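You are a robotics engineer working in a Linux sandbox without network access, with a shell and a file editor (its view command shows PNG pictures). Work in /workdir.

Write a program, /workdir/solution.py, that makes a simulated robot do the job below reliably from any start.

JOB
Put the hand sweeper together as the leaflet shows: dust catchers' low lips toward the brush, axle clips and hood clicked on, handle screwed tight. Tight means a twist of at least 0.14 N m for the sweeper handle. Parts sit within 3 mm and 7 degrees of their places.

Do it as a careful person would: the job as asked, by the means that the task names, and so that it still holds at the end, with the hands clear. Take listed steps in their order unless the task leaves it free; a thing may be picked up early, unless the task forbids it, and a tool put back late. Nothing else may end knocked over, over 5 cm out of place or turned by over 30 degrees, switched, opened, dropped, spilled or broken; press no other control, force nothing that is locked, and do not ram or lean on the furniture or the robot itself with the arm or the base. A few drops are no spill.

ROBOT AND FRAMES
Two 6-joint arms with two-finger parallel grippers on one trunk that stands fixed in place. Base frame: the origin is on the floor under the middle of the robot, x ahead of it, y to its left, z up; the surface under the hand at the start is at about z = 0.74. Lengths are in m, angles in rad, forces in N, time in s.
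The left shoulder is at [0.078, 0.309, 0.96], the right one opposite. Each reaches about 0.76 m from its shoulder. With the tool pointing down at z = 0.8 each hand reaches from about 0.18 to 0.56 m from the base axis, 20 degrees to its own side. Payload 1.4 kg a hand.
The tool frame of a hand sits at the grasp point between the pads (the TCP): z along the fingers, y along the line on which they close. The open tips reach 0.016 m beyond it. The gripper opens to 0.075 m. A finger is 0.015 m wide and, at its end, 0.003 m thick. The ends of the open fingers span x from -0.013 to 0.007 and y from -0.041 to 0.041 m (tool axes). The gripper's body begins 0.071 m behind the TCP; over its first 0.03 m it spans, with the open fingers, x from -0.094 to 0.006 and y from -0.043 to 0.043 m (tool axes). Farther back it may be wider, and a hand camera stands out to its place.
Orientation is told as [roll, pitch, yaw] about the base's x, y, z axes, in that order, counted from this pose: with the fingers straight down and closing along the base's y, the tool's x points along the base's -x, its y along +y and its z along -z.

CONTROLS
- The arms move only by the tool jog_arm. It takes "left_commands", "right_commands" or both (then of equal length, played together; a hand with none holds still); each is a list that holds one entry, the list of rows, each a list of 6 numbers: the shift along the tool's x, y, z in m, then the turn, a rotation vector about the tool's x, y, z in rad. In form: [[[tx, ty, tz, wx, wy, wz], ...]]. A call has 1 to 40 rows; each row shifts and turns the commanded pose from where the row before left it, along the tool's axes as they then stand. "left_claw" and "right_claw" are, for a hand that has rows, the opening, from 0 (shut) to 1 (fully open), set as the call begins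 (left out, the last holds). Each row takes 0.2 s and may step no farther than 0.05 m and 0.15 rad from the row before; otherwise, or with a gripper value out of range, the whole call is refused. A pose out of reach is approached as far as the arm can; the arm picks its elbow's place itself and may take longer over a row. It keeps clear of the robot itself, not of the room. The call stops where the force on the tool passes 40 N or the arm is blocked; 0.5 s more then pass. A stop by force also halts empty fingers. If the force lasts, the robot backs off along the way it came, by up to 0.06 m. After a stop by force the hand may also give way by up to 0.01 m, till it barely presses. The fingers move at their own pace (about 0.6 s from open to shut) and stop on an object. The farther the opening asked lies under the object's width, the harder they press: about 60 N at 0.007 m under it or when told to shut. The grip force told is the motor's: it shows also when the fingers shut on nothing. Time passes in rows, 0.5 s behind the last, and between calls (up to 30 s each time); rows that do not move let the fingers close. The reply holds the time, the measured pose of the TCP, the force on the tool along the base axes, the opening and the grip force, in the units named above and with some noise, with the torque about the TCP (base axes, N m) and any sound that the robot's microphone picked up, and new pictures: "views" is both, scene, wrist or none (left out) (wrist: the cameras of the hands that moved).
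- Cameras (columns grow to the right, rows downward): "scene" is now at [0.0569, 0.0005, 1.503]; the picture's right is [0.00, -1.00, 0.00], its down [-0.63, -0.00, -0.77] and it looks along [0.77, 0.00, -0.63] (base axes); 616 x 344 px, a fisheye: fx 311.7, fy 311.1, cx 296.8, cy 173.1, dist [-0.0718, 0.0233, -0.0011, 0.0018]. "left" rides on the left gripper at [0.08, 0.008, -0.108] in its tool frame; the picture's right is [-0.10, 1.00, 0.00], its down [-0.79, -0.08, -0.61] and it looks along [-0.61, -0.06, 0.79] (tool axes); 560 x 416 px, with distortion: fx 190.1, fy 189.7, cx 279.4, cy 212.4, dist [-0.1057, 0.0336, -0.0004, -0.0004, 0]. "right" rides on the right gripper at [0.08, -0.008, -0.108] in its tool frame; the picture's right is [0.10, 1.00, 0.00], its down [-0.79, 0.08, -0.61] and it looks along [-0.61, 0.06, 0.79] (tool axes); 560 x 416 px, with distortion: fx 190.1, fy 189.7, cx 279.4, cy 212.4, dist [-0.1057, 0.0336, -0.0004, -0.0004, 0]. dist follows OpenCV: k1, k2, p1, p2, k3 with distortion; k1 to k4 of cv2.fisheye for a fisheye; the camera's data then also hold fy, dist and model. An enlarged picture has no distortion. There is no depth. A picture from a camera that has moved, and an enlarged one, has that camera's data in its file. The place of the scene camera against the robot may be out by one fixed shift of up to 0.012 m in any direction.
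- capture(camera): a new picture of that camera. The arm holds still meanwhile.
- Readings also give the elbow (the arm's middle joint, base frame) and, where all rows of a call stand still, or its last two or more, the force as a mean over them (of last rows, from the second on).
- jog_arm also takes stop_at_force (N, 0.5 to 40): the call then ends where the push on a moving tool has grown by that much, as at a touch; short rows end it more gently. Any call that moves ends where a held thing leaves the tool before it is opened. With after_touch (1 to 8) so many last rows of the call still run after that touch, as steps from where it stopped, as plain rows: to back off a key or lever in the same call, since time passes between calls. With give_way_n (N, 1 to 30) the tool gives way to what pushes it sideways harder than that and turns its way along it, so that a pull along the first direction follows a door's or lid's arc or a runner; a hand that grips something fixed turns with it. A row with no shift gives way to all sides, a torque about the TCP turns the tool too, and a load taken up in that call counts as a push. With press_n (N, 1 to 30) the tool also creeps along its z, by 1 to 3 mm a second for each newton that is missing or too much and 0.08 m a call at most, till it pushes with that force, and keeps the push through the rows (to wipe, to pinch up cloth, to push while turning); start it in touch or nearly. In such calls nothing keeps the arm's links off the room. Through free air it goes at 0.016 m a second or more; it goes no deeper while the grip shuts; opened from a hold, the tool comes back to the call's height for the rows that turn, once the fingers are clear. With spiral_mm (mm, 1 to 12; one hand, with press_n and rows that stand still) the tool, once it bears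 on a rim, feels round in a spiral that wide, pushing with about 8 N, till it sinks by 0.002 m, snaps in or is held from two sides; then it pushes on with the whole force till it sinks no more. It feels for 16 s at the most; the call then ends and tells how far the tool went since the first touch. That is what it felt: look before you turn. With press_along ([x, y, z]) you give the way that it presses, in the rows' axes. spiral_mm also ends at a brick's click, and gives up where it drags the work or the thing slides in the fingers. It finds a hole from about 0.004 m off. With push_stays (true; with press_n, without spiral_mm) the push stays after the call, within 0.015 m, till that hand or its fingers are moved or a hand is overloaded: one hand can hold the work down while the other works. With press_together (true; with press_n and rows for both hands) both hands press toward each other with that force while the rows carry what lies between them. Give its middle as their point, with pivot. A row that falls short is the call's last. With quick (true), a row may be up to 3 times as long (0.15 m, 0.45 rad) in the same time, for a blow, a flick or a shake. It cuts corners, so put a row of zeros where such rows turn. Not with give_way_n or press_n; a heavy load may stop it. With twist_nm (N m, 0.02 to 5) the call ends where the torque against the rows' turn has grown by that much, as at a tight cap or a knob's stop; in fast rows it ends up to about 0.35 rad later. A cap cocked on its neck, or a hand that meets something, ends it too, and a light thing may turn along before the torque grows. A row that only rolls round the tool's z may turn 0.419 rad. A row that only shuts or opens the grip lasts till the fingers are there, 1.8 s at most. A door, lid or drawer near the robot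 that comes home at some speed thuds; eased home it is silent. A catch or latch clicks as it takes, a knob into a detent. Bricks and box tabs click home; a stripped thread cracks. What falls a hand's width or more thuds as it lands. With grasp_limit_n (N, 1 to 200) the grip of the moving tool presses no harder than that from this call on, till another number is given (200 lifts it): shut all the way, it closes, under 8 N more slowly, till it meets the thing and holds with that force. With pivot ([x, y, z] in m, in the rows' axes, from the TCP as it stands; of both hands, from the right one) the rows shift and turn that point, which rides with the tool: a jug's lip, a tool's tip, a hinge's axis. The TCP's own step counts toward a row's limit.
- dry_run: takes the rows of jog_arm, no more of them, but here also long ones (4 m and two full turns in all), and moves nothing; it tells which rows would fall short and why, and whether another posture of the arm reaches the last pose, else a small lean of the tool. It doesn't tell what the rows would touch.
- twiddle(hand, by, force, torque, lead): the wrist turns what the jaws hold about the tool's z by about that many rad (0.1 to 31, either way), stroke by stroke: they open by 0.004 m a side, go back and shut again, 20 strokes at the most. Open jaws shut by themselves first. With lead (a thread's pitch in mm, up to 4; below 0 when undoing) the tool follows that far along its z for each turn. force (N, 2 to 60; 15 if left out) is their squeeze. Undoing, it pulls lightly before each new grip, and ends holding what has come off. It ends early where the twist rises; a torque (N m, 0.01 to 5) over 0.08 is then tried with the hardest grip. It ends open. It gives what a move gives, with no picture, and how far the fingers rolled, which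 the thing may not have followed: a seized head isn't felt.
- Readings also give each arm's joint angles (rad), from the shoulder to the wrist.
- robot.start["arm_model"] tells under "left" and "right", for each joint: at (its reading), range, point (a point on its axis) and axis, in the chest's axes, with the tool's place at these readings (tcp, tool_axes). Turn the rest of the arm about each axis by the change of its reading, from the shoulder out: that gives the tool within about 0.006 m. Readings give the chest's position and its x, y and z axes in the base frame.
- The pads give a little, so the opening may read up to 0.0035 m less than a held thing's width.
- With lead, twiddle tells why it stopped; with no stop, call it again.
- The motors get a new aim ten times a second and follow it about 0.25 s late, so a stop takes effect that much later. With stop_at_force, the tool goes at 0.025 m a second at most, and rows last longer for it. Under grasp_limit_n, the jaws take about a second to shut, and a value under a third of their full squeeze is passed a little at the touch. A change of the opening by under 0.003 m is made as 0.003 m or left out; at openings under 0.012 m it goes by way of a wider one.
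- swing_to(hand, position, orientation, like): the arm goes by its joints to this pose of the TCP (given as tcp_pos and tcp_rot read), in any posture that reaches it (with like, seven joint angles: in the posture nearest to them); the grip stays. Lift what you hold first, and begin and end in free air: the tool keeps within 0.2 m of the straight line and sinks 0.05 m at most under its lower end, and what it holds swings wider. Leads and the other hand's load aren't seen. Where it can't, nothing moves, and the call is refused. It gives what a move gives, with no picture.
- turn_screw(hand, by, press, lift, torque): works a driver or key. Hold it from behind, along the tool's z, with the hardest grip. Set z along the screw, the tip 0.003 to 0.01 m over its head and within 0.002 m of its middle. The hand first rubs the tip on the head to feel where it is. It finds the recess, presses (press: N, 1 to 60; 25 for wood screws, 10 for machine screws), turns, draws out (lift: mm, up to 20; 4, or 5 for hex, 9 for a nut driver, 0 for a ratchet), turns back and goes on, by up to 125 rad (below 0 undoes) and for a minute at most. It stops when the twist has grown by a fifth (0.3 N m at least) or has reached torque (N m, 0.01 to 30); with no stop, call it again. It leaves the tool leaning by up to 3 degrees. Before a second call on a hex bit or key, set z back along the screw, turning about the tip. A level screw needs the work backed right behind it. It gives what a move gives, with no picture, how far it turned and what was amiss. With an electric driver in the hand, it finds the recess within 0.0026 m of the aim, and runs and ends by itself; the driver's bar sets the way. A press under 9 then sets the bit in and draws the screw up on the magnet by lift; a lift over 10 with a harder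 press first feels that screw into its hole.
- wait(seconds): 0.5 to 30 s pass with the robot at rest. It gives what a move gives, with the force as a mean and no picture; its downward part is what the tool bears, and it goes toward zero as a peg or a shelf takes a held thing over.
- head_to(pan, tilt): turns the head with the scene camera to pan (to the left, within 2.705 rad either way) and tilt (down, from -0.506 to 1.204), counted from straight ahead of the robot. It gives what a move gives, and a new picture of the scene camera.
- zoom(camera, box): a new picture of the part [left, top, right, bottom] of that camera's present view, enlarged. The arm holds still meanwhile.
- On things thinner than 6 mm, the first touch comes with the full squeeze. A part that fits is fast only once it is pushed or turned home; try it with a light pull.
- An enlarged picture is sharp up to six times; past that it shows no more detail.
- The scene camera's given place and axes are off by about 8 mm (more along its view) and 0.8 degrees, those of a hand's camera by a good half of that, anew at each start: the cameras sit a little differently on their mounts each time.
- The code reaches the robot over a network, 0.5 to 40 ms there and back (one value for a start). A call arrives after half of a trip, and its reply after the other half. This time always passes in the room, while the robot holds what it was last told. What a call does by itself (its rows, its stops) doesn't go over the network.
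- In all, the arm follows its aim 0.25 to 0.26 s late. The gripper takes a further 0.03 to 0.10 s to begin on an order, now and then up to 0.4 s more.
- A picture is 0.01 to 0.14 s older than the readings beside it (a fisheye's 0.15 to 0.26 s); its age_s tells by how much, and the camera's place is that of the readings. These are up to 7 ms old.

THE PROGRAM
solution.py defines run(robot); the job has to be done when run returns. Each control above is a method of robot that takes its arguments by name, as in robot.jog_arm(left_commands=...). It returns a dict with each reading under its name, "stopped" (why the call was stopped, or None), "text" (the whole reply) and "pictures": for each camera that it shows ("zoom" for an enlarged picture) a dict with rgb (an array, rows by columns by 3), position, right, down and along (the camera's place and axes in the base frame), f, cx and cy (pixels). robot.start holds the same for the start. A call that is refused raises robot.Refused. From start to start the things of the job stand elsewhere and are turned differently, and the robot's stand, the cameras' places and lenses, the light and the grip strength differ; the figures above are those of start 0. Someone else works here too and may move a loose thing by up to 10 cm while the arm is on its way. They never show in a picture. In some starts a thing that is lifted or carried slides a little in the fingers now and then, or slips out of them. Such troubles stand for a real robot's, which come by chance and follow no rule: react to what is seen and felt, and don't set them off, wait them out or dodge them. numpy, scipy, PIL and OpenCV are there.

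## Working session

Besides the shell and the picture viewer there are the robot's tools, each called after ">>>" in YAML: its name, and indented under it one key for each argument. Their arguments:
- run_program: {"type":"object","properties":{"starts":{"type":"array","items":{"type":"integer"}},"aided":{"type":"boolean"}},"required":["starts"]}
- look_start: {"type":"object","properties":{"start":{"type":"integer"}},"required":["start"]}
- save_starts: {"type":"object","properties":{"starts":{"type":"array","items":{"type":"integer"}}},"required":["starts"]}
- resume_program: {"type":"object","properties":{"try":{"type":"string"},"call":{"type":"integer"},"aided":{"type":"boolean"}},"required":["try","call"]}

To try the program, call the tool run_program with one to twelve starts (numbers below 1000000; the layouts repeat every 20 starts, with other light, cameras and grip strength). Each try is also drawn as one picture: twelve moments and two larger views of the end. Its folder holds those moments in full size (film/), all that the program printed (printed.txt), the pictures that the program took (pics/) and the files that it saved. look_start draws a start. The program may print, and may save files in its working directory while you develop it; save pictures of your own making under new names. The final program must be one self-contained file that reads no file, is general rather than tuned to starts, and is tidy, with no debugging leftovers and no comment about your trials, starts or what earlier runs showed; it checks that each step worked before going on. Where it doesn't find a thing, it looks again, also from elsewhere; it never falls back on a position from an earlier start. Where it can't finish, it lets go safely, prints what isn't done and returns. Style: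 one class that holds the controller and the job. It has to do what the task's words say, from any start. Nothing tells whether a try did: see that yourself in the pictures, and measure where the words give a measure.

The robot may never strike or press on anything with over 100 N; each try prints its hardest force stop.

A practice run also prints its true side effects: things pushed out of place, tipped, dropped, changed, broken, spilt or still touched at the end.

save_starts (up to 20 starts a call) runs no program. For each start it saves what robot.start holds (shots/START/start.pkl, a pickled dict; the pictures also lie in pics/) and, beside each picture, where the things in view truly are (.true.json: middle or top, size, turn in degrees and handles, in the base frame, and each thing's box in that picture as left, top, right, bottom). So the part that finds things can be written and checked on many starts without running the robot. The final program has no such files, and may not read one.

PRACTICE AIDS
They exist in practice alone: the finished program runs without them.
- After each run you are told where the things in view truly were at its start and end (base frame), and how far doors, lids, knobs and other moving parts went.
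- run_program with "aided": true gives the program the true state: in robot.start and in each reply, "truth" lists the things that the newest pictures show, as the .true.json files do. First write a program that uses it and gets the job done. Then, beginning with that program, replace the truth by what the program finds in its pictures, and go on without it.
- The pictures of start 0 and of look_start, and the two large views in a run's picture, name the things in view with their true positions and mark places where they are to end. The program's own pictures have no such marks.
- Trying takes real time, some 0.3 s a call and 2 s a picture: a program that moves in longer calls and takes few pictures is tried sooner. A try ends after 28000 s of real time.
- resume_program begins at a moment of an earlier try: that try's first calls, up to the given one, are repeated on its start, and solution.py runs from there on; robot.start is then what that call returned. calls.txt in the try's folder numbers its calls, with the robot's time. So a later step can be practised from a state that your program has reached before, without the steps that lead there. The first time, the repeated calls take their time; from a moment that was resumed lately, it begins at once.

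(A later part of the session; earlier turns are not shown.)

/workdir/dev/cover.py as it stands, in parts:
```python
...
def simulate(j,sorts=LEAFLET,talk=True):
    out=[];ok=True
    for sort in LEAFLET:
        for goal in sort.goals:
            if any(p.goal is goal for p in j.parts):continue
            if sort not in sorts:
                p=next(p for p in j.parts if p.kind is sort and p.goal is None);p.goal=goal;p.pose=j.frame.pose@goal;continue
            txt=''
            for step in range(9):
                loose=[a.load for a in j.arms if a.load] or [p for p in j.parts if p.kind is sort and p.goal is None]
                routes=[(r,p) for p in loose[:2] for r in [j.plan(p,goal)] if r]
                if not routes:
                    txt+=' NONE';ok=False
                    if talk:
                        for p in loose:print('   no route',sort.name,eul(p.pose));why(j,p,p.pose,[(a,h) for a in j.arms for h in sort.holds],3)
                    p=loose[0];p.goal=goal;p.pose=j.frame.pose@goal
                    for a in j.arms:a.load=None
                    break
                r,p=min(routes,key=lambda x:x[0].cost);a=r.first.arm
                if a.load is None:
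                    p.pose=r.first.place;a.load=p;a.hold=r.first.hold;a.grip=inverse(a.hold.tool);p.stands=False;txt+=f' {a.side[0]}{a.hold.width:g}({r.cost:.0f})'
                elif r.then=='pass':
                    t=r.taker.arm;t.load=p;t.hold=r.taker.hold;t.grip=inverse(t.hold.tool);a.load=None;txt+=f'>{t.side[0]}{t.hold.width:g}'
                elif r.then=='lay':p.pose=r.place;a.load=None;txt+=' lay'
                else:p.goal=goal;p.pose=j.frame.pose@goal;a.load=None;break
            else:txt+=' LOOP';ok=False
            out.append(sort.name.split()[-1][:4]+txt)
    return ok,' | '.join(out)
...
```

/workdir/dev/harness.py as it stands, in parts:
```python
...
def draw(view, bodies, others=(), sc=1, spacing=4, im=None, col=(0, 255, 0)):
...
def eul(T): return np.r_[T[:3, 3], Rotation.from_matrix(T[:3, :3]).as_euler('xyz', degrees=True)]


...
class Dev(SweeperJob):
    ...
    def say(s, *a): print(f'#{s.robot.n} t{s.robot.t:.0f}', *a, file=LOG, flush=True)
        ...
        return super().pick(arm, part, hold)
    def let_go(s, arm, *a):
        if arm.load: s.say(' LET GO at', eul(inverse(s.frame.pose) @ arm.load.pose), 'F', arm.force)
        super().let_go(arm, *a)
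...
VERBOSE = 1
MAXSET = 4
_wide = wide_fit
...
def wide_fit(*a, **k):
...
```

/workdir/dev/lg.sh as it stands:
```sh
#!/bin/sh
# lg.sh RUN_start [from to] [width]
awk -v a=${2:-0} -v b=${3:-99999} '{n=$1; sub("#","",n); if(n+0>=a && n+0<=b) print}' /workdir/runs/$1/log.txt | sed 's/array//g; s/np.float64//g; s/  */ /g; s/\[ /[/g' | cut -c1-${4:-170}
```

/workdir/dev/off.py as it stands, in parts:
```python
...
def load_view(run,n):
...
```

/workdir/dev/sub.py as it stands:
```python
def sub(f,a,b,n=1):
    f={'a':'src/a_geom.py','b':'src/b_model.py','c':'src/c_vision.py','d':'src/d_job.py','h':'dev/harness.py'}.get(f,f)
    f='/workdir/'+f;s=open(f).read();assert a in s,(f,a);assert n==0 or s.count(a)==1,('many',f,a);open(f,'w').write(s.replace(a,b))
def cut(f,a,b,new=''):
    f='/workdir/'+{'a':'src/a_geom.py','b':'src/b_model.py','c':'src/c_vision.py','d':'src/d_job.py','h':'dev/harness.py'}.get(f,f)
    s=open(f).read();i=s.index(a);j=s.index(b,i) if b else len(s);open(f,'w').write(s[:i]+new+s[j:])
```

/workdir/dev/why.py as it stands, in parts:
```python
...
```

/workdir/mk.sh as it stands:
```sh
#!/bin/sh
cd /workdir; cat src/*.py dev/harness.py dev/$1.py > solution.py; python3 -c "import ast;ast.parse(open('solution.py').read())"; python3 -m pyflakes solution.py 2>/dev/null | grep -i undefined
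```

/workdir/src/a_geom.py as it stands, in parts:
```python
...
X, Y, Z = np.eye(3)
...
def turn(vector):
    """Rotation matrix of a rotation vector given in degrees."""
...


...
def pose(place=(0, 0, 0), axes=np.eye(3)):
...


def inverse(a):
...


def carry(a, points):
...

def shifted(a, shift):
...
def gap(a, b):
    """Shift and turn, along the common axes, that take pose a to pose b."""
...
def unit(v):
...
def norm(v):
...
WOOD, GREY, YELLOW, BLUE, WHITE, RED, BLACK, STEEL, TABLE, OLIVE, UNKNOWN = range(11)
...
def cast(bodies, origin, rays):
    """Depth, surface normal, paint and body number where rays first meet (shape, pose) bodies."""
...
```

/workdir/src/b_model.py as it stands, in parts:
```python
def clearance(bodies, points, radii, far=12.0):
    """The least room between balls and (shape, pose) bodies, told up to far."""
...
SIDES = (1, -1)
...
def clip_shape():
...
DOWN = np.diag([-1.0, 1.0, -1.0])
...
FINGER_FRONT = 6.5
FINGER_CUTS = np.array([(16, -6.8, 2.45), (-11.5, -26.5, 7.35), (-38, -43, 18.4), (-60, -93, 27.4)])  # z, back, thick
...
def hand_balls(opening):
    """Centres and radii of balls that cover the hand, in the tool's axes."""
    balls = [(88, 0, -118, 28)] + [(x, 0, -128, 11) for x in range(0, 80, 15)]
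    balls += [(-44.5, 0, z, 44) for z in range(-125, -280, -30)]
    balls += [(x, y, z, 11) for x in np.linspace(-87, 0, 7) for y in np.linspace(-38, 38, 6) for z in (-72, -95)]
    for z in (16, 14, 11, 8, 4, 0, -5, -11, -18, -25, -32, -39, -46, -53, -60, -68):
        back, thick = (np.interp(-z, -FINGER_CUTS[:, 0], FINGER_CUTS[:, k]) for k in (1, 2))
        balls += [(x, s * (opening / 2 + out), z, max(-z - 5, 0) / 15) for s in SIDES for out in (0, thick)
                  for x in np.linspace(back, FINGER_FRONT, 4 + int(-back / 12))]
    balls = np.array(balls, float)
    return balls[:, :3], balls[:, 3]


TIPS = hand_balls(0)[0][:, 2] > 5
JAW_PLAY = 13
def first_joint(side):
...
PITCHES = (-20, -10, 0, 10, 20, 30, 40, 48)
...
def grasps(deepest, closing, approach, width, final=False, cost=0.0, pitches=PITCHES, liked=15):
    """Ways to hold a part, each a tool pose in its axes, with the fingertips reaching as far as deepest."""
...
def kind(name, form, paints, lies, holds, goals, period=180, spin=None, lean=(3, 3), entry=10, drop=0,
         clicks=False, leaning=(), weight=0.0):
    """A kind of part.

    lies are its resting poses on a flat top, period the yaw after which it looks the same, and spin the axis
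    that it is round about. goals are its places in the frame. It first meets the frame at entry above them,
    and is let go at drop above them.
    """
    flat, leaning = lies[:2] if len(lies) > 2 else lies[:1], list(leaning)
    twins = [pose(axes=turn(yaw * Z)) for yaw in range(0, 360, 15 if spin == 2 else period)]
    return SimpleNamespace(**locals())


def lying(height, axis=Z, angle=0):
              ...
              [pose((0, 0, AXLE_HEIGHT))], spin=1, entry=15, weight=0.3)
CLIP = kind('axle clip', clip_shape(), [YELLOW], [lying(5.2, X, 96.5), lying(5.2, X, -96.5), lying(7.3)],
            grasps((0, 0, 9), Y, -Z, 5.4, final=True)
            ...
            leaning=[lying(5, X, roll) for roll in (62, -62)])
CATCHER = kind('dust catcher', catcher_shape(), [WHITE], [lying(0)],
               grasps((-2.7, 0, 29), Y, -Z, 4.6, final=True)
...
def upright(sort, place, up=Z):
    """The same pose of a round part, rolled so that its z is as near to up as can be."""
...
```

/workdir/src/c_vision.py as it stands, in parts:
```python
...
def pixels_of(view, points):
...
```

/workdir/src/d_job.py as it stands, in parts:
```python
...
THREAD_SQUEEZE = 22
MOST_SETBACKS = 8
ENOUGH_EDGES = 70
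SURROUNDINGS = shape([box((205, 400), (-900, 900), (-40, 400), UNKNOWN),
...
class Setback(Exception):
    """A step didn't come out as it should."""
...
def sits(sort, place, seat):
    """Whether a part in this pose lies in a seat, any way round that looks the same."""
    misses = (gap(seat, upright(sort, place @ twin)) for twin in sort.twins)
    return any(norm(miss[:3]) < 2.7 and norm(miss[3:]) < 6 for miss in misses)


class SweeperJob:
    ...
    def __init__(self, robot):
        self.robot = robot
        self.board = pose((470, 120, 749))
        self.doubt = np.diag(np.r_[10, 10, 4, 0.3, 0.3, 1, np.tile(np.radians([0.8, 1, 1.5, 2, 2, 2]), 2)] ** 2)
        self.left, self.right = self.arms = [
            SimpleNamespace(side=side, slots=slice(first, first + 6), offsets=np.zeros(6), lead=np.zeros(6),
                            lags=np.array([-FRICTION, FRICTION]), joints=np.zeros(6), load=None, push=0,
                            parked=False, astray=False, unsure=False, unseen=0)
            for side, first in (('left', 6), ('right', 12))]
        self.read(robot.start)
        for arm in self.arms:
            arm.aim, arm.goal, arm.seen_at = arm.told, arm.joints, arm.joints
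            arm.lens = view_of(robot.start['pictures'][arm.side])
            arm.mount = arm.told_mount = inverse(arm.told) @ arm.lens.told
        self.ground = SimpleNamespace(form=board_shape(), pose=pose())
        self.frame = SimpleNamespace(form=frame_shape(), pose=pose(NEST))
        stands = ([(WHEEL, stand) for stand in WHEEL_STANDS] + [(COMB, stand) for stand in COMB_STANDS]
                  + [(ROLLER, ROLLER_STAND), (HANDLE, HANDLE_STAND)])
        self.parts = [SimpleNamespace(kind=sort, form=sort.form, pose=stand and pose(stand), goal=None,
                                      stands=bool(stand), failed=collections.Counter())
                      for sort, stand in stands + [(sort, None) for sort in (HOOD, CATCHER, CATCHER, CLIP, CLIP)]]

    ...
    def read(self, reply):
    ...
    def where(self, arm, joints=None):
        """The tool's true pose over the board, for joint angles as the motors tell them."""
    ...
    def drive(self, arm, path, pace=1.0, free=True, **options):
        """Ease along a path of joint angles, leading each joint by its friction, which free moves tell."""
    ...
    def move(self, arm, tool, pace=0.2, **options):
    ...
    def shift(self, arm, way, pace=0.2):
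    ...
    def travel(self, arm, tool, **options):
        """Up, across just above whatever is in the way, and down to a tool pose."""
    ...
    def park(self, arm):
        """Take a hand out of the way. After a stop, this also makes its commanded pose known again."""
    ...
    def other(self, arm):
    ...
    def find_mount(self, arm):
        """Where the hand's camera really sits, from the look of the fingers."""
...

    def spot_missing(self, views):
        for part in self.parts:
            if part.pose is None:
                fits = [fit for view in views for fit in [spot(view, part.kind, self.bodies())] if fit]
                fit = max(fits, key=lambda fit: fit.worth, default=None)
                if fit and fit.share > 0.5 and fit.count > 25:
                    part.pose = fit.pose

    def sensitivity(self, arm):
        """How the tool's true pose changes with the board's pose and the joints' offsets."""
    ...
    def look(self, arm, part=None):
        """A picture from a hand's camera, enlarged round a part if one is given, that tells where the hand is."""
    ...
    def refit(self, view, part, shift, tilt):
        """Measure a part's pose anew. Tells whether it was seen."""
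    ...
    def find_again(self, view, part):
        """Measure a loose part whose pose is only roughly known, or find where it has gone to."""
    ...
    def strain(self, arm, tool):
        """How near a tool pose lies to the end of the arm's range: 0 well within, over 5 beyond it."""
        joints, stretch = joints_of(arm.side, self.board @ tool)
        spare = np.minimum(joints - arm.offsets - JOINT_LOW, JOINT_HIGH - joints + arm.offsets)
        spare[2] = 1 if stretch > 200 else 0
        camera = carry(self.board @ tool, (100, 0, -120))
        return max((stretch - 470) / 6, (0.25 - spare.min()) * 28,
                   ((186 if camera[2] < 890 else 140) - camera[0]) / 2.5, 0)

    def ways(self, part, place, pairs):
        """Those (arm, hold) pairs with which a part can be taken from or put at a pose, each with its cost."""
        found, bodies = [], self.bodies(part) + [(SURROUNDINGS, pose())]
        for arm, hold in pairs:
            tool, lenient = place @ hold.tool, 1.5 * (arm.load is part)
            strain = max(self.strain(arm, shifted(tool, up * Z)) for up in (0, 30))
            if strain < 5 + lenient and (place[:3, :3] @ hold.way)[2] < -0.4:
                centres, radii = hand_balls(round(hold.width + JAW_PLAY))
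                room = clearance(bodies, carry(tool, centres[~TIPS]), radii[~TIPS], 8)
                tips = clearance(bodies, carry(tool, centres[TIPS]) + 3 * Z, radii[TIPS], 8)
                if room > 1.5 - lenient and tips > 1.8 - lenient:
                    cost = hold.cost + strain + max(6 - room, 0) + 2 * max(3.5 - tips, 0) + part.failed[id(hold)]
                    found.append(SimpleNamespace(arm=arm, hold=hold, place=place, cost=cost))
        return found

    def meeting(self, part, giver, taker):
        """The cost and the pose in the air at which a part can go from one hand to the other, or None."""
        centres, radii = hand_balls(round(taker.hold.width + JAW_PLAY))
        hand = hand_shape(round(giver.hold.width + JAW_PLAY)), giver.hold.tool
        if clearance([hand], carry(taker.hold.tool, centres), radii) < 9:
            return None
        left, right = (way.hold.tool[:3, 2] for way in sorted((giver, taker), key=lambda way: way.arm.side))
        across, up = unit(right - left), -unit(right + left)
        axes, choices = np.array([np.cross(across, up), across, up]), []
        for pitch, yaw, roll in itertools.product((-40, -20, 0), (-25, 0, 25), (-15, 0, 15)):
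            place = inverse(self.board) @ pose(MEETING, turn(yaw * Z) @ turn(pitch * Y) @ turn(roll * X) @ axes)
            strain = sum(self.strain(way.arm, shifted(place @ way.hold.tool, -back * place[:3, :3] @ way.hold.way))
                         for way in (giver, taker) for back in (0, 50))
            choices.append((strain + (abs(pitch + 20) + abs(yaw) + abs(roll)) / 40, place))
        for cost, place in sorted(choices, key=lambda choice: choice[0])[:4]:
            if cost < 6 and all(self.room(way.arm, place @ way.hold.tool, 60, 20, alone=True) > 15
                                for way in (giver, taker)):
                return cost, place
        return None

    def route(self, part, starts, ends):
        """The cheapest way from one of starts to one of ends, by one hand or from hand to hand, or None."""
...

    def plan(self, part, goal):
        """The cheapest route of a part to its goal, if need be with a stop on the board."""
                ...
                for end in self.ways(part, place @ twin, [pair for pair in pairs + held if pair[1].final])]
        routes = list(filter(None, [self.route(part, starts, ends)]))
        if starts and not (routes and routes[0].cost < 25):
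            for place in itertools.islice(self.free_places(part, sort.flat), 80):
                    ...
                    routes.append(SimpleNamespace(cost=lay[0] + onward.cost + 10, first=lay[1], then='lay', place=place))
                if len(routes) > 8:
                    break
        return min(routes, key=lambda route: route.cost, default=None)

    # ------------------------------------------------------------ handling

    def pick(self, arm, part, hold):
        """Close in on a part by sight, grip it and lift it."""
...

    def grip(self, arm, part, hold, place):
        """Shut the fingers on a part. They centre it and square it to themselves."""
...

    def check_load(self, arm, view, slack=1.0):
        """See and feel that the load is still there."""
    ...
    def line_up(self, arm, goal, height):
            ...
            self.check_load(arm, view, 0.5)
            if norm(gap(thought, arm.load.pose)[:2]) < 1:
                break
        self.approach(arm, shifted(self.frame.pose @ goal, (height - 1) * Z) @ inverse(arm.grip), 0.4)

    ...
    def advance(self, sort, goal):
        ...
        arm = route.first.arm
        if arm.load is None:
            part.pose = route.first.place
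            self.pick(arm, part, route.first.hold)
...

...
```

```bash
cd /workdir && dev/lg.sh 032_start1 10 99 200; ls runs/032_start1/ov | tail -2; cp runs/032_start1/ov/0037.jpg /tmp/m.jpg
```

```text
#11 t32 look right [(0.99, 127)] at [126.38 -136.26 121.66] surprise [6.28 8.75 0.46 0.17 -0.28 1.4 ]
#12 t32 look right [(0.97, 132)] at [127.09 -135.73 122.46] surprise [0.71 0.53 0.81 0.15 -0.2 -0. ]
#14 t36 look right [(0.92, 271)] at [119.71 -143.42 66.55] surprise [0.01 0.09 -0.53 0.12 -0. 0.04]
#15 t36 look right [(0.91, 270)] at [119.74 -143.42 66.48] surprise [0.02 0. -0.07 0.01 0.02 0.01]
#16 t37 z 60 [118.45 -145. 58.12 -0.63 -57.81 0.84] lens [-12.89 -153.89 47.68] F [-0.6 -1.7 1.7]
#17 t38 z 57 [118.02 -144.93 54.41 -0.8 -57.58 1.09] lens [-13.34 -154.09 44.51] F [-1.7 -1.4 1.2]
#18 t39 z 54 [119. -144.27 53.72 -0.4 -57.87 0.71] lens [-12.31 -153.29 43.13] F [-0.9 -0.5 1.2]
#19 t40 z 51 [118.6 -144.82 50.5 -0.63 -57.81 0.87] lens [-12.73 -153.78 40.06] F [-0.8 0.5 1.3]
#20 t41 z 48 [118.77 -144.63 48.1 -0.51 -57.81 0.74] lens [-12.57 -153.5 37.65] F [0.2 0.1 2. ]
#21 t42 z 45 [118.88 -144.39 46. -0.34 -57.93 0.66] lens [-12.43 -153.41 35.28] F [0.6 0.5 1.3]
#22 t43 z 42 [118.92 -144.61 42.08 -0.51 -57.81 0.69] lens [-12.42 -153.37 31.64] F [-0.4 0.1 1.7]
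#23 t44 z 39 [118.78 -144.3 40.69 -0.23 -57.98 0.62] lens [-12.51 -153.44 29.83] F [-0.3 0.1 1.2]
#24 t44 z 36 [118.76 -144.78 36.27 -0.45 -57.87 0.63] lens [-12.58 -153.51 25.69] F [-1.3 -0.4 0.6]
#25 t45 z 33 [119.15 -144.36 35.77 -0.22 -57.98 0.46] lens [-12.17 -153.12 24.92] F [-1.9 -1.6 2.1]
#26 t46 z 30 [119.77 -143.78 34.79 0.18 -58.33 0.22] lens [-11.46 -152.74 23.11] F [-1.9 -1.4 2.3]
#27 t47 z 27 [121.82 -143.09 33.19 0.87 -58.78 -0.79] lens [-9.38 -151.01 20.41] F [-1.6 -2.7 1.7]
#28 t48 z 24 [122.75 -142.75 32.61 1.27 -59.19 -1.2 ] lens [-8.36 -150.48 18.87] F [1.6 0.1 1.9]
#29 t48 look right [(0.86, 153)] at [122.29 -142.95 32.47] surprise [-0.46 -0.2 -0.13 0.05 0.1 -0.01]
#29 t48 end [122.29 -142.95 32.47 1.35 -59.09 -1.28] lens [-8.84 -150.65 18.95]
#32 t56 look right [(0.84, 377)] at [-41.92 -132.45 190.43] surprise [0.22 1.74 -0.62 -0.19 -0.03 -0.54]
#35 t67 look right [(0.92, 364)] at [-61.23 -150.12 226.8 ] surprise [-0.95 0.19 -1.75 -0.34 0.22 0.18]
#36 t67 cpu 21 offsets [([0., 0., 0., 0., 0., 0.]), ([0.22, 0.25, 0.2 , -0.98, 0.91, 0.22])] board [472.91 152.1 747.74 0.28 0.12 0.21] lags [[[-8.0, -11.0, -9.0, -6.0, -6.0, -4.0], [8.0, 11.0, 8.0, 6
0036.jpg
0036.pklcp: cannot stat 'runs/032_start1/ov/0037.jpg': No such file or directory
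```

View /tmp/m.jpg

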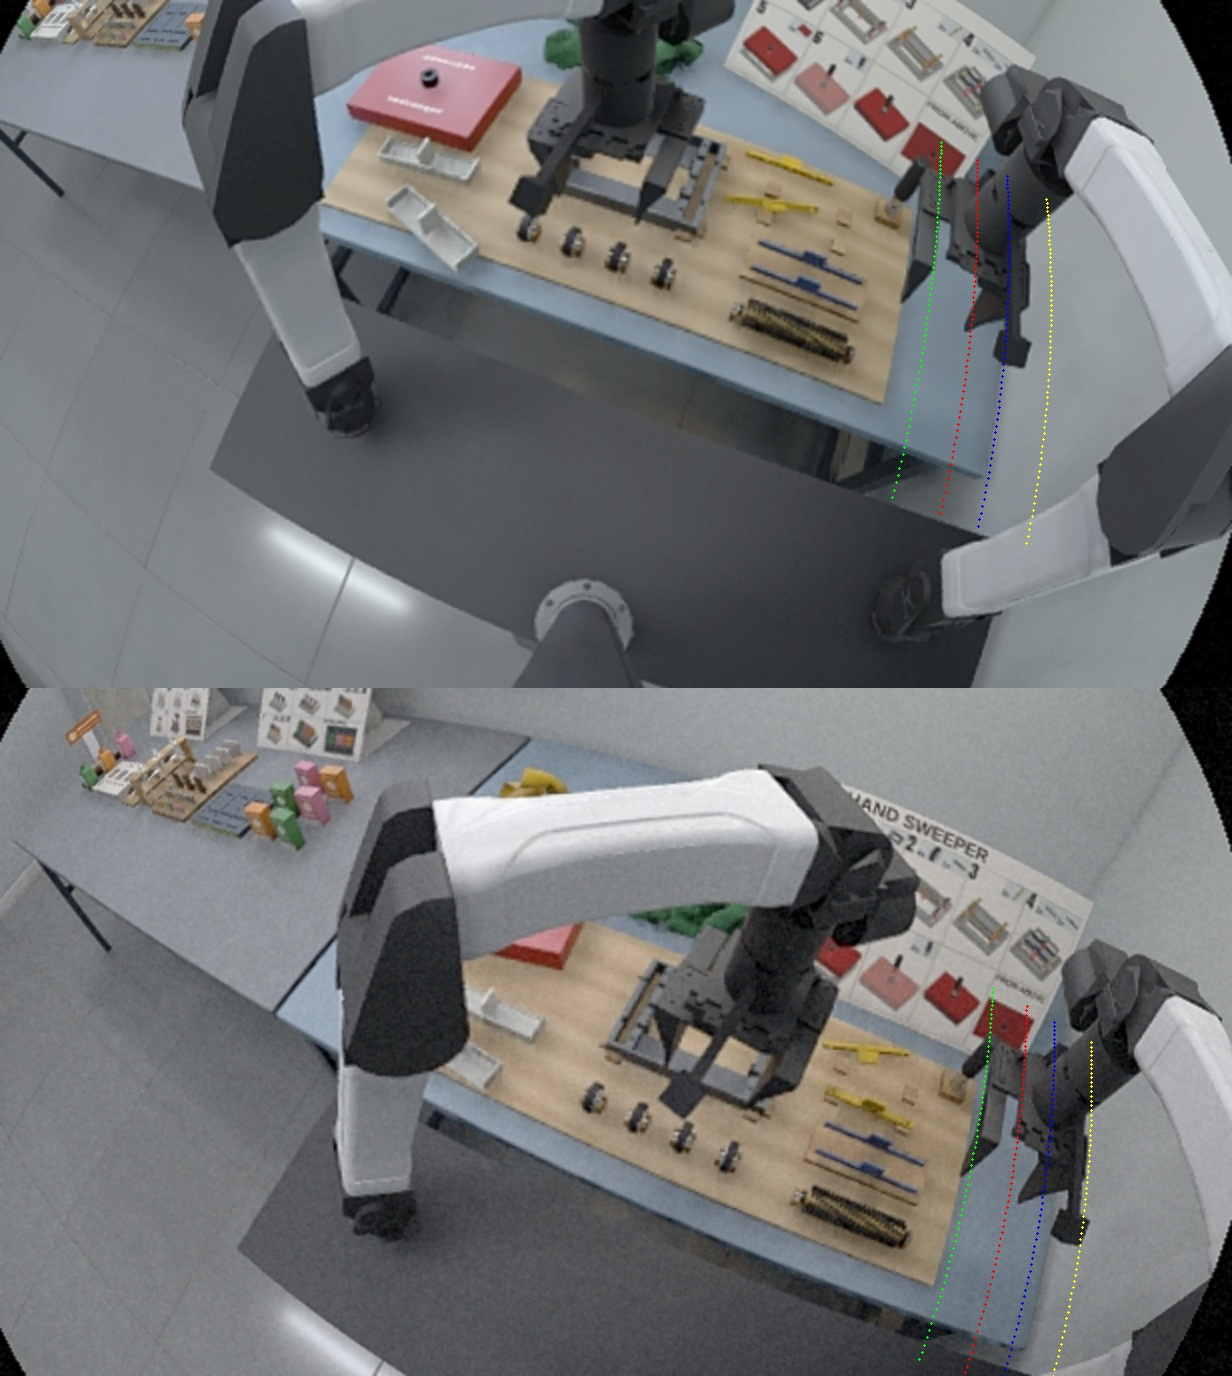

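```bash
cd /workdir && cat > /tmp/a.py <<'E'
exec(open('/workdir/dev/off.py').read())
v=load_view('032_start1',36);T=v.tools[1]
f=wide_fit(v,[v.hidden_by[1]],[],T,[8,8,8,1,1,1]);print(f.share,f.count);T=f.motion@T
im=draw(v,[],sc=2.4)
for x in range(-100,131,10):
    for z in range(-160,21,10):
        u=pixels_of(v,carry(T,[(x,0,z)]))[0];cv2.circle(im,tuple((u*2.4).astype(int)),3 if x%50==0 and z%50==0 else 1,(0,0,255) if x%50==0 or z%50==0 else (0,255,0),-1)
cv2.imwrite('/tmp/m.jpg',im);print(carry(inverse(T),v.pose[:3,3]))
E
python3 /tmp/a.py
```

```text
0.0 0
[   1.28  -93.97 -621.28]
```

View /tmp/m.jpg

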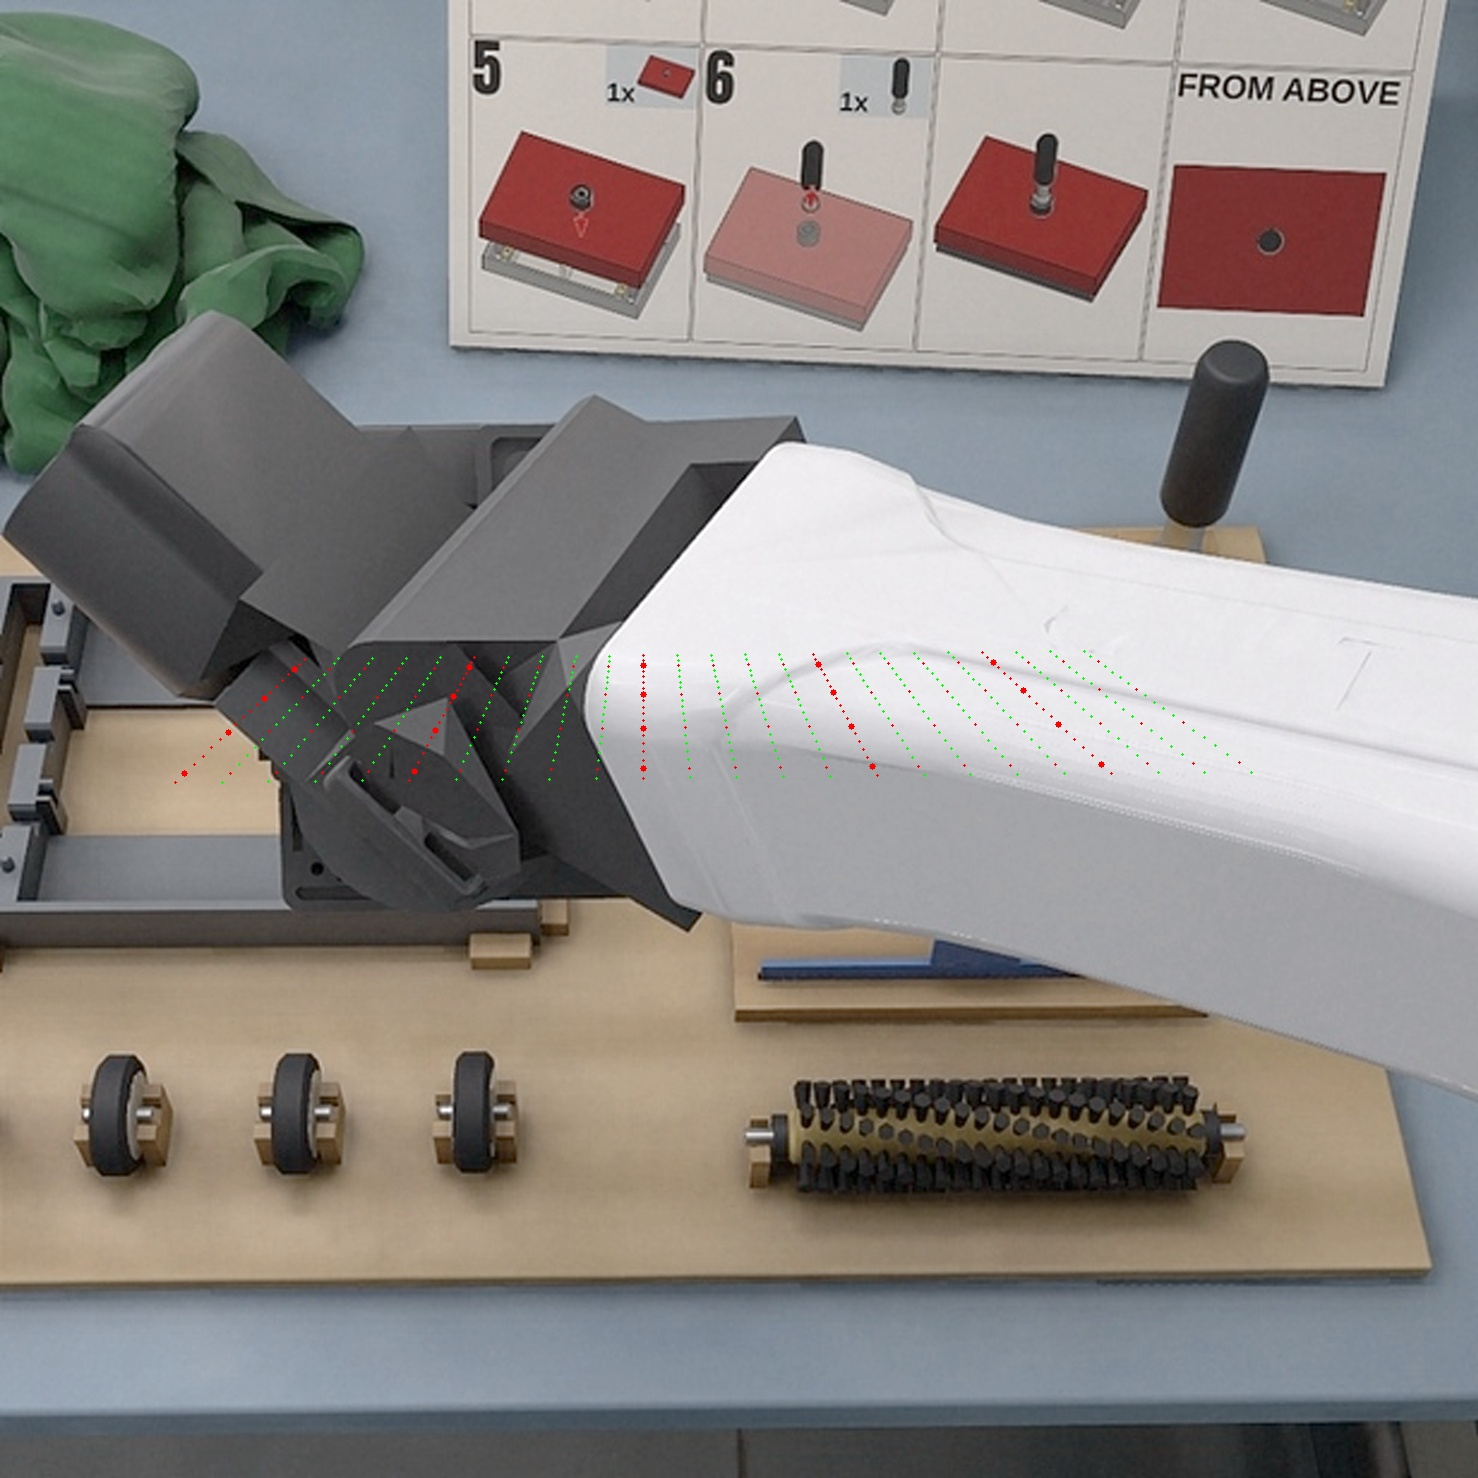

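```bash
cd /workdir && python3 - <<'E'
exec(open('dev/sub.py').read())
sub('b',"balls = [(88, 0, -118, 28)] + [","balls = [(88, s * 5, -119, 24) for s in SIDES] + [")
sub('b',"""    flat, leaning = lies[:2] if len(lies) > 2 else lies[:1], list(leaning)
    twins = [pose(axes=turn(yaw * Z)) for yaw in range(0, 360, 15 if spin == 2 else period)]
""","""    flat, leaning = list(flat or lies[:1]), list(leaning)
    twins = [pose(axes=turn(yaw * Z) @ turn(roll * Y)) for yaw in range(0, 360, 15 if spin == 2 else period)
             for roll in ((0, -15, 15, -30, 30) if spin == 1 else (0,))]
""")
sub('b',"clicks=False, leaning=(), weight=0.0):","clicks=False, leaning=(), flat=(), weight=0.0):")
cut('b',"CLIP = kind(","CATCHER = kind(","""ON_ITS_SIDE = [lying(5.2, X, 96.5), lying(5.2, X, -96.5)]
CLIP = kind('axle clip', clip_shape(), [YELLOW], ON_ITS_SIDE + [lying(7.3)],
            grasps((0, 0, 9), Y, -Z, 5.4, final=True)
            + [hold for s in SIDES for x in (-58, -48, 48, 58) for hold in grasps((x, s * 3.4, 2.9), Z, s * Y, 5.8)]
            + [hold for deepest, roll in (((0, 0, 10), 0), ((0, 2.2, 12), 50), ((0, -2.2, 12), -50),
                                          ((0, 2.2, 15), 90), ((0, -2.2, 15), -90))
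               for hold in grasps(deepest, X, turn(roll * X) @ -Z, 31.6, cost=2, pitches=PITCHES + (44, 52, 56))],
            [pose((0, y, 28)) for y in (81, -81)], lean=(14, 3), entry=10, clicks=True,
            leaning=[lying(5, X, roll) for roll in (62, -62)], flat=ON_ITS_SIDE + [lying(3)])
""")
sub('d',"upright(sort, place @ twin)) for twin","upright(sort, place @ twin, seat[:3, 2])) for twin")
sub('d',"""        return max((stretch - 470) / 6, (0.25 - spare.min()) * 28,
                   ((186 if camera[2] < 890 else 140) - camera[0]) / 2.5, 0)""","""        return max((stretch - 470) / 7.5, (0.25 - spare.min()) * 28,
                   ((186 if camera[2] < 890 else 140) - camera[0]) / 2.5, 0)""")
cut('d',"            tool, lenient = place @ hold.tool","    def meeting(","""            tool, lenient = place @ hold.tool, 1.0 * (arm.load is part)
            if (place[:3, :3] @ hold.way)[2] > -0.4:
                continue
            strain = max(self.strain(arm, shifted(tool, up * Z)) for up in (0, 30))
            if strain < 5 + lenient:
                centres, radii = hand_balls(round(hold.width + JAW_PLAY))
                room = clearance(bodies, carry(tool, centres[~TIPS]), radii[~TIPS], 8)
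                tips = clearance(bodies, carry(tool, centres[TIPS]) + 3 * Z, radii[TIPS], 8)
                if room > 1.5 - 1.5 * lenient and tips > 1.8 - 1.5 * lenient:
                    cost = (hold.cost + strain + strain ** 2 / 5 + max(8 - room, 0) + 2 * max(3.5 - tips, 0)
                            + part.failed[id(hold)])
                    found.append(SimpleNamespace(arm=arm, hold=hold, place=place, cost=cost))
        return found

""")
E
(python3 dev/cover.py "[0,1,2,3,4,5,6,7,8,9]" > /tmp/c1.txt &  python3 dev/cover.py "range(10,20)" > /tmp/c2.txt; wait); cat /tmp/c1.txt /tmp/c2.txt | sed 's/array//g; s/np.float64//g; s/  */ /g; s/whee //g; s/13.2//g'
```

```text
0 l(0) | l(0) | l(1) | l(0) | roll l37(0) | clip r5.8(10)>l5.4 | clip r31.6(13)>l5.4 | catc l4.6(1) | catc l4.6(0) | comb l31.6(2) | comb l31.6(3) | hood l28(0) | hand r26.8(0) 2s
1 l(0) | l(0) | l(1) | l(0) | roll l37(0) | clip l5.4(14) | clip r5.4(7) | catc l29.4(13) | catc l4.6(0) | comb l31.6(2) | comb l31.6(3) | hood l28(0) | hand r26.8(0) 6s
 no route axle clip [ 149.75 -237.69 5.23 -96.49 -0.02 102.21]
 r [215] 31.6 strain 4.1 room -0.9 tips 3.9 st 498 [ 0.3 1.3 0.5 0.7 -0.1 -0.1]
 r [214] 31.6 strain 9.8 room 7.2 tips 3.7 st 540 [ 0.3 1.4 0.2 1.1 -0.1 -0.1]
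 r [166] 31.6 strain 9.5 room 8 tips 0.5 st 538 [ 0.3 1.4 0.2 1.1 -0.1 -0.1]
2 l(1) | l(0) | l(2) | l(1) | roll l37(1) | clip l31.6(16) lay l5.4(0) | clip NONE | catc l29.4(18) lay l4.6(2) | catc l4.6(0) | comb l31.6(3) | comb l31.6(6) | hood l28(1) | hand r26.8(0) 14s
3 l(0) | l(0) | l(3) | l(0) | roll l37(0) | clip r31.6(11)>l5.4 | clip r5.8(12)>l5.4 | catc l29.4(6) | catc l4.6(0) | comb l31.6(1) | comb l31.6(2) | hood l28(0) | hand r26.8(0) 3s
4 l(0) | l(0) | l(1) | l(0) | roll l37(0) | clip r5.8(8)>l5.4 | clip r31.6(11)>l5.4 | catc l4.6(1) | catc l29.4(6) | comb l31.6(2) | comb l31.6(3) | hood l28(0) | hand r26.8(0) 2s
5 l(0) | l(0) | l(1) | l(0) | roll l37(0) | clip r5.8(9)>l5.4 | clip r5.8(11)>l5.4 | catc l4.6(1) | catc l4.6(0) | comb l31.6(2) | comb l31.6(3) | hood l28(0) | hand r26.8(0) 2s
6 l(0) | l(0) | l(1) | l(0) | roll l37(0) | clip l5.4(14) | clip l5.8(12)>r5.4 | catc l29.4(13) | catc l4.6(0) | comb l31.6(2) | comb l31.6(3) | hood l28(0) | hand r26.8(0) 6s
7 l(0) | l(0) | l(2) | l(0) | roll l37(1) | clip r5.4(10) lay l5.4(0) | clip r5.8(13)>l5.4 | catc l29.4(14) | catc l4.6(0) | comb l31.6(6) | comb r31.6(3) | hood l28(0) | hand r26.8(0) 9s
 no route axle clip [ 136.47 -112.56 5.2 96.44 -0.03 82.08]
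 l [238] 31.6 strain 5.3 room 4.7 tips 4.6 st 507 [-0.5 1.3 0.4 0.9 0.2 0.3]
 r [111] 5.8 strain 8.4 room 3.5 tips 3.1 st 531 [0.3 1.4 0.2 1.1 0.8 0.9]
 r [95] 5.8 strain 7.9 room -0.1 tips 3.1 st 527 [0.3 1.4 0.2 1.1 0.8 0.9]
8 l(0) | l(0) | l(1) | l(0) | roll l37(0) | clip r31.6(32) lay l5.4(0) | clip NONE | catc l4.6(1) | catc l4.6(0) | comb l31.6(2) | comb l31.6(3) | hood l28(0) | hand r26.8(0) 9s
9 l(0) | l(0) | l(1) | l(0) | roll l37(0) | clip l5.4(14) | clip r5.8(14)>l5.4 | catc l29.4(13) | catc l4.6(0) | comb l31.6(2) | comb l31.6(3) | hood l28(0) | hand r26.8(0) 2s
10 l(0) | l(0) | l(3) | l(0) | roll l37(1) | clip r5.8(9)>l5.4 | clip r5.4(0) | catc l29.4(7) | catc l4.6(0) | comb l31.6(3) | comb r31.6(2) | hood l28(0) | hand r26.8(0) 3s
11 l(0) | l(0) | l(2) | l(0) | roll l37(1) | clip r5.4(10) lay l5.4(0) | clip r5.8(11)>l5.4 | catc l29.4(13) | catc l4.6(0) | comb l31.6(6) | comb r31.6(3) | hood l28(0) | hand r26.8(0) 9s
12 l(0) | l(0) | l(3) | l(0) | roll l37(0) | clip r5.8(9)>l5.4 | clip r5.4(4) | catc l29.4(6) | catc l4.6(0) | comb l31.6(1) | comb l31.6(2) | hood l28(0) | hand r26.8(0) 3s
13 l(0) | l(0) | l(3) | l(0) | roll l37(1) | clip l5.4(10) | clip r5.8(11)>l5.4 | catc l4.6(4) | catc l4.6(0) | comb l31.6(3) | comb r31.6(2) | hood l28(0) | hand r26.8(0) 3s
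14 l(0) | l(0) | l(1) | l(0) | roll l37(0) | clip r31.6(14)>l5.4 | clip l31.6(17) lay l5.4(0) | catc l4.6(1) | catc l4.6(0) | comb l31.6(2) | comb l31.6(3) | hood l28(0) | hand r26.8(0) 12s
15 l(0) | l(0) | l(3) | l(0) | roll l37(1) | clip r5.8(9)>l5.4 | clip r5.8(12)>l5.4 | catc l29.4(7) | catc l4.6(19) lay l29.4(6) | comb l31.6(3) | comb r31.6(2) | hood l28(0) | hand r26.8(0) 6s
16 l(0) | l(0) | l(2) | l(0) | roll l37(1) | clip r5.8(10)>l5.4 | clip r5.8(10)>l5.4 | catc l29.4(13) | catc l4.6(0) | comb l31.6(6) | comb r31.6(3) | hood l28(4) | hand r26.8(0) 2s
17 l(0) | l(0) | l(3) | l(0) | roll l37(0) | clip r5.8(9)>l5.4 | clip r5.4(4) | catc l4.6(6) | catc l4.6(0) | comb l31.6(1) | comb l31.6(2) | hood l28(0) | hand r26.8(0) 3s
 no route axle clip [ 152.88 -193.14 5.25 96.55 0.07 98.34]
 r [241] 31.6 strain 6.4 room 8 tips 5.5 st 517 [ 0.4 1.4 0.2 0.7 -0.2 -0.2]
 r [242] 31.6 strain 4.5 room -0.9 tips 5.9 st 503 [ 0.4 1.4 0.4 0.5 -0.2 -0.2]
 r [239] 31.6 strain 8.4 room 3.9 tips 5.1 st 531 [ 0.4 1.4 0.2 0.8 -0.2 -0.2]
18 l(1) | l(0) | l(2) | l(1) | roll l37(1) | clip r31.6(16) lay l5.4(0) | clip NONE | catc l29.4(18) lay l4.6(2) | catc l4.6(0) | comb l31.6(3) | comb l31.6(6) | hood l28(1) | hand r26.8(0) 14s
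19 l(0) | l(0) | l(3) | l(0) | roll l37(1) | clip r5.8(9)>l5.4 | clip r5.4(0) | catc l29.4(7) | catc l4.6(0) | comb l31.6(3) | comb r31.6(2) | hood l28(0) | hand r26.8(0) 3s
```

```bash
cd /workdir && python3 - <<'E'
exec(open('dev/sub.py').read())
cut('d',"    def pick(self, arm, part, hold):","    def grip(",'''    def close_in(self, arm, part, hold):
        """Bring the open fingers round a part by sight."""
        self.park(self.other(arm))
        opening, planned = hold.width + JAW_PLAY, part.pose
        tool, table = part.pose @ hold.tool, self.sensitivity(arm)[:3]
        wary = 3 * math.sqrt(np.trace(table @ self.doubt @ table.T))
        above = shifted(tool, -20 * part.pose[:3, :3] @ hold.way + 25 * Z)
        while self.room(arm, above, opening, 60, alone=True) < min(wary + 12, 45) and above[2, 3] < 200:
            above = shifted(above, 10 * Z)
        self.travel(arm, above, opening=opening)
        self.find_again(self.look(arm, part), part)
        part.pose = upright(part.kind, part.pose, planned[:3, 2])
        moved_by = gap(planned, part.pose)
        if norm(moved_by[:3]) > 15 or norm(moved_by[3:]) > 12:
            raise Setback(f'the {part.kind.name} lies otherwise than it seemed')
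        for _ in range(3):
            back = -24 * part.pose[:3, :3] @ hold.way
            self.move(arm, shifted(part.pose @ hold.tool, back), 0.5)
            view = self.look(arm, part)
            if not self.refit(view, part, 2, 2):
                self.find_again(view, part)
            part.pose = upright(part.kind, part.pose, planned[:3, 2])
            if norm(gap(self.where(arm), shifted(part.pose @ hold.tool, back))[:3]) < 4:
                break
        self.move(arm, part.pose @ hold.tool, 0.15, free=False)
        part.failed[id(hold)] += 2
        if gap(self.where(arm), part.pose @ hold.tool)[2] < -3:
            self.shift(arm, back)
            raise Setback(f'the fingers do not get down to the {part.kind.name}')

    def pick(self, arm, part, hold):
        self.close_in(arm, part, hold)
        self.grip(arm, part, hold, part.pose)
        self.shift(arm, 30 * Z)
        self.check_load(arm, self.look(arm, part), 2)

    def pull(self, arm, part, hold):
        """Press the shut fingertips on a part and draw it nearer."""
        self.close_in(arm, part, hold)
        arm.push = PULLING_PUSH
        self.drive(arm, [arm.goal], free=False)
        self.shift(arm, hold.stroke, 0.15)
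        arm.push, part.pose = 0, shifted(part.pose, 0.8 * hold.stroke)
        self.shift(arm, 40 * Z)
        self.find_again(self.look(arm, part), part)

''')
sub('d','''    def plan(self, part, goal):''','''    def way_to_pull(self, part):
        """The easiest way to get the shut fingertips onto the middle of a part, or None."""
        over = shifted(part.pose @ pose(part.form.middle), 100 * Z)[:3, 3]
        touch, pairs = over - Z * min(cast([(part.form, part.pose)], over, -Z[None])[0][0], 100), []
        bodies, dots = self.bodies(part), carry(part.pose, part.form.dots) + 3 * Z
        strokes = [length * turn(yaw * Z) @ -X for length in (45, 30, 18) for yaw in (0, -35, 35, -70, 70)]
        stroke = max(strokes, key=lambda stroke: -stroke[0] * (0.2 + 0.8 * all(
            clearance(bodies, dots + share * stroke, np.zeros(len(dots)), 1) > 0 for share in (0.3, 0.6, 1))))
        for arm, aside, tilt, roll in itertools.product(self.arms, (-20, 0, 20), (25, 35, 45, 52), range(-90, 91, 45)):
            out = unit((touch - carry(inverse(self.board), first_joint(arm.side))) * [1, 1, 0])
            axes = turn((math.degrees(math.atan2(out[1], out[0])) + aside) * Z) @ turn(-tilt * Y) @ turn(roll * Z) @ DOWN
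            tool = pose(touch + Z * (np.abs(axes[2, :2]) @ [FINGER_FRONT, FINGER_CUTS[0, 2]]) - 16 * axes[:, 2], axes)
            pairs.append((arm, SimpleNamespace(tool=inverse(part.pose) @ tool, way=-part.pose[2, :3], width=-JAW_PLAY,
                                               cost=(tilt + abs(aside)) / 30, stroke=stroke)))
        return min(self.ways(part, part.pose, pairs), key=lambda way: way.cost, default=None)

    def plan(self, part, goal):''')
sub('d',"""        routes = list(filter(None, [self.route(part, starts, ends)]))
""","""        routes = list(filter(None, [self.route(part, starts, ends)]))
""")
sub('d',"""                if len(routes) > 8:
                    break
""","""                if len(routes) > 8:
                    break
        if not (held or part.stands or any(route.cost < PULLING_COST for route in routes)):
            routes += [SimpleNamespace(cost=PULLING_COST + way.cost, first=way, then='pull', place=part.pose)
                       for way in filter(None, [self.way_to_pull(part)])]
""")
sub('d',"""        if arm.load is None:
            part.pose = route.first.place""","""        if route.then == 'pull':
            self.pull(arm, part, route.first.hold)
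        elif arm.load is None:
            part.pose = route.first.place""")
sub('d',"MOST_SETBACKS = 8\n","PULLING_PUSH = 3\nPULLING_COST = 32\nMOST_SETBACKS = 8\n")
sub('d',"""        for arm in self.arms:
            self.find_mount(arm)
        return True
""","""        for arm in self.arms:
            self.find_mount(arm)
        for arm in (self.right, self.left):
            self.scout(arm, 50, 190)
        return True
""")
sub('d',"""    def spot_missing(self, views):""",'''    def scout(self, arm, far, aside):
        """A view from a hand's camera, held high over its own side of the board."""
        self.park(self.other(arm))
        self.travel(arm, pose((far, aside if arm is self.left else -aside, 170), turn(-30 * Y) @ DOWN))
        return self.look(arm)

    def spot_missing(self, views):''')
sub('dev/cover.py',"""                if a.load is None:""","""                if r.then=='pull':
                    h=r.first.hold;txt+=f' PULL{a.side[0]}({r.cost:.0f},{eul(p.pose@h.tool@pose(axes=DOWN))[3:].round()},{h.stroke.round()})';p.pose=shifted(p.pose,.8*h.stroke)
                elif a.load is None:""")
sub('h',"""    def let_go(s, arm, *a):""","""    def pull(s, arm, part, hold):
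        s.say('PULL', arm.side, part.kind.name, eul(part.pose), 'tool', eul(part.pose @ hold.tool @ pose(axes=DOWN))[3:], hold.stroke)
        return super().pull(arm, part, hold)
    def let_go(s, arm, *a):""")
E
(python3 dev/cover.py "[2,8]" "[CLIP]" > /tmp/c1.txt &  python3 dev/cover.py "[18,14]" "[CLIP]"> /tmp/c2.txt; wait); cat /tmp/c1.txt /tmp/c2.txt | sed 's/array//g; s/np.float64//g; s/  */ /g; s/whee //g; s/13.2//g'
```

```text
2 clip l31.6(16) lay l5.4(0) | clip PULLr(34,[-35. -30. 74.],[-30. 0. 0.]) r31.6(29) lay r5.8(10)>l5.4 15s
8 clip r31.6(32) lay l5.4(0) | clip PULLr(34,[ 45. 0. -59.],[-15. -42. 0.]) PULLl(33,[ 35. 0. -119.],[-45. 0. 0.]) r5.8(17)>l5.4 12s
18 clip r31.6(16) lay l5.4(0) | clip PULLr(34,[ 52. -0. -68.],[-45. 0. 0.]) r31.6(32)>l5.4 10s
14 clip r31.6(14)>l5.4 | clip l31.6(17) lay l5.4(0) 11s
```

```bash
cd /workdir && python3 - <<'E'
exec(open('dev/sub.py').read())
sub('d',"""            if norm(gap(thought, arm.load.pose)[:2]) < 1:
                break
""","""            if view.sure and norm(gap(thought, arm.load.pose)[:2]) < 1:
                break
        if not view.sure:
            raise Setback('the frame is not seen well enough')
""")
sub('h',"MAXSET = 4","MAXSET = 6")
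E
./mk.sh t1
```

```text
(no output)
```

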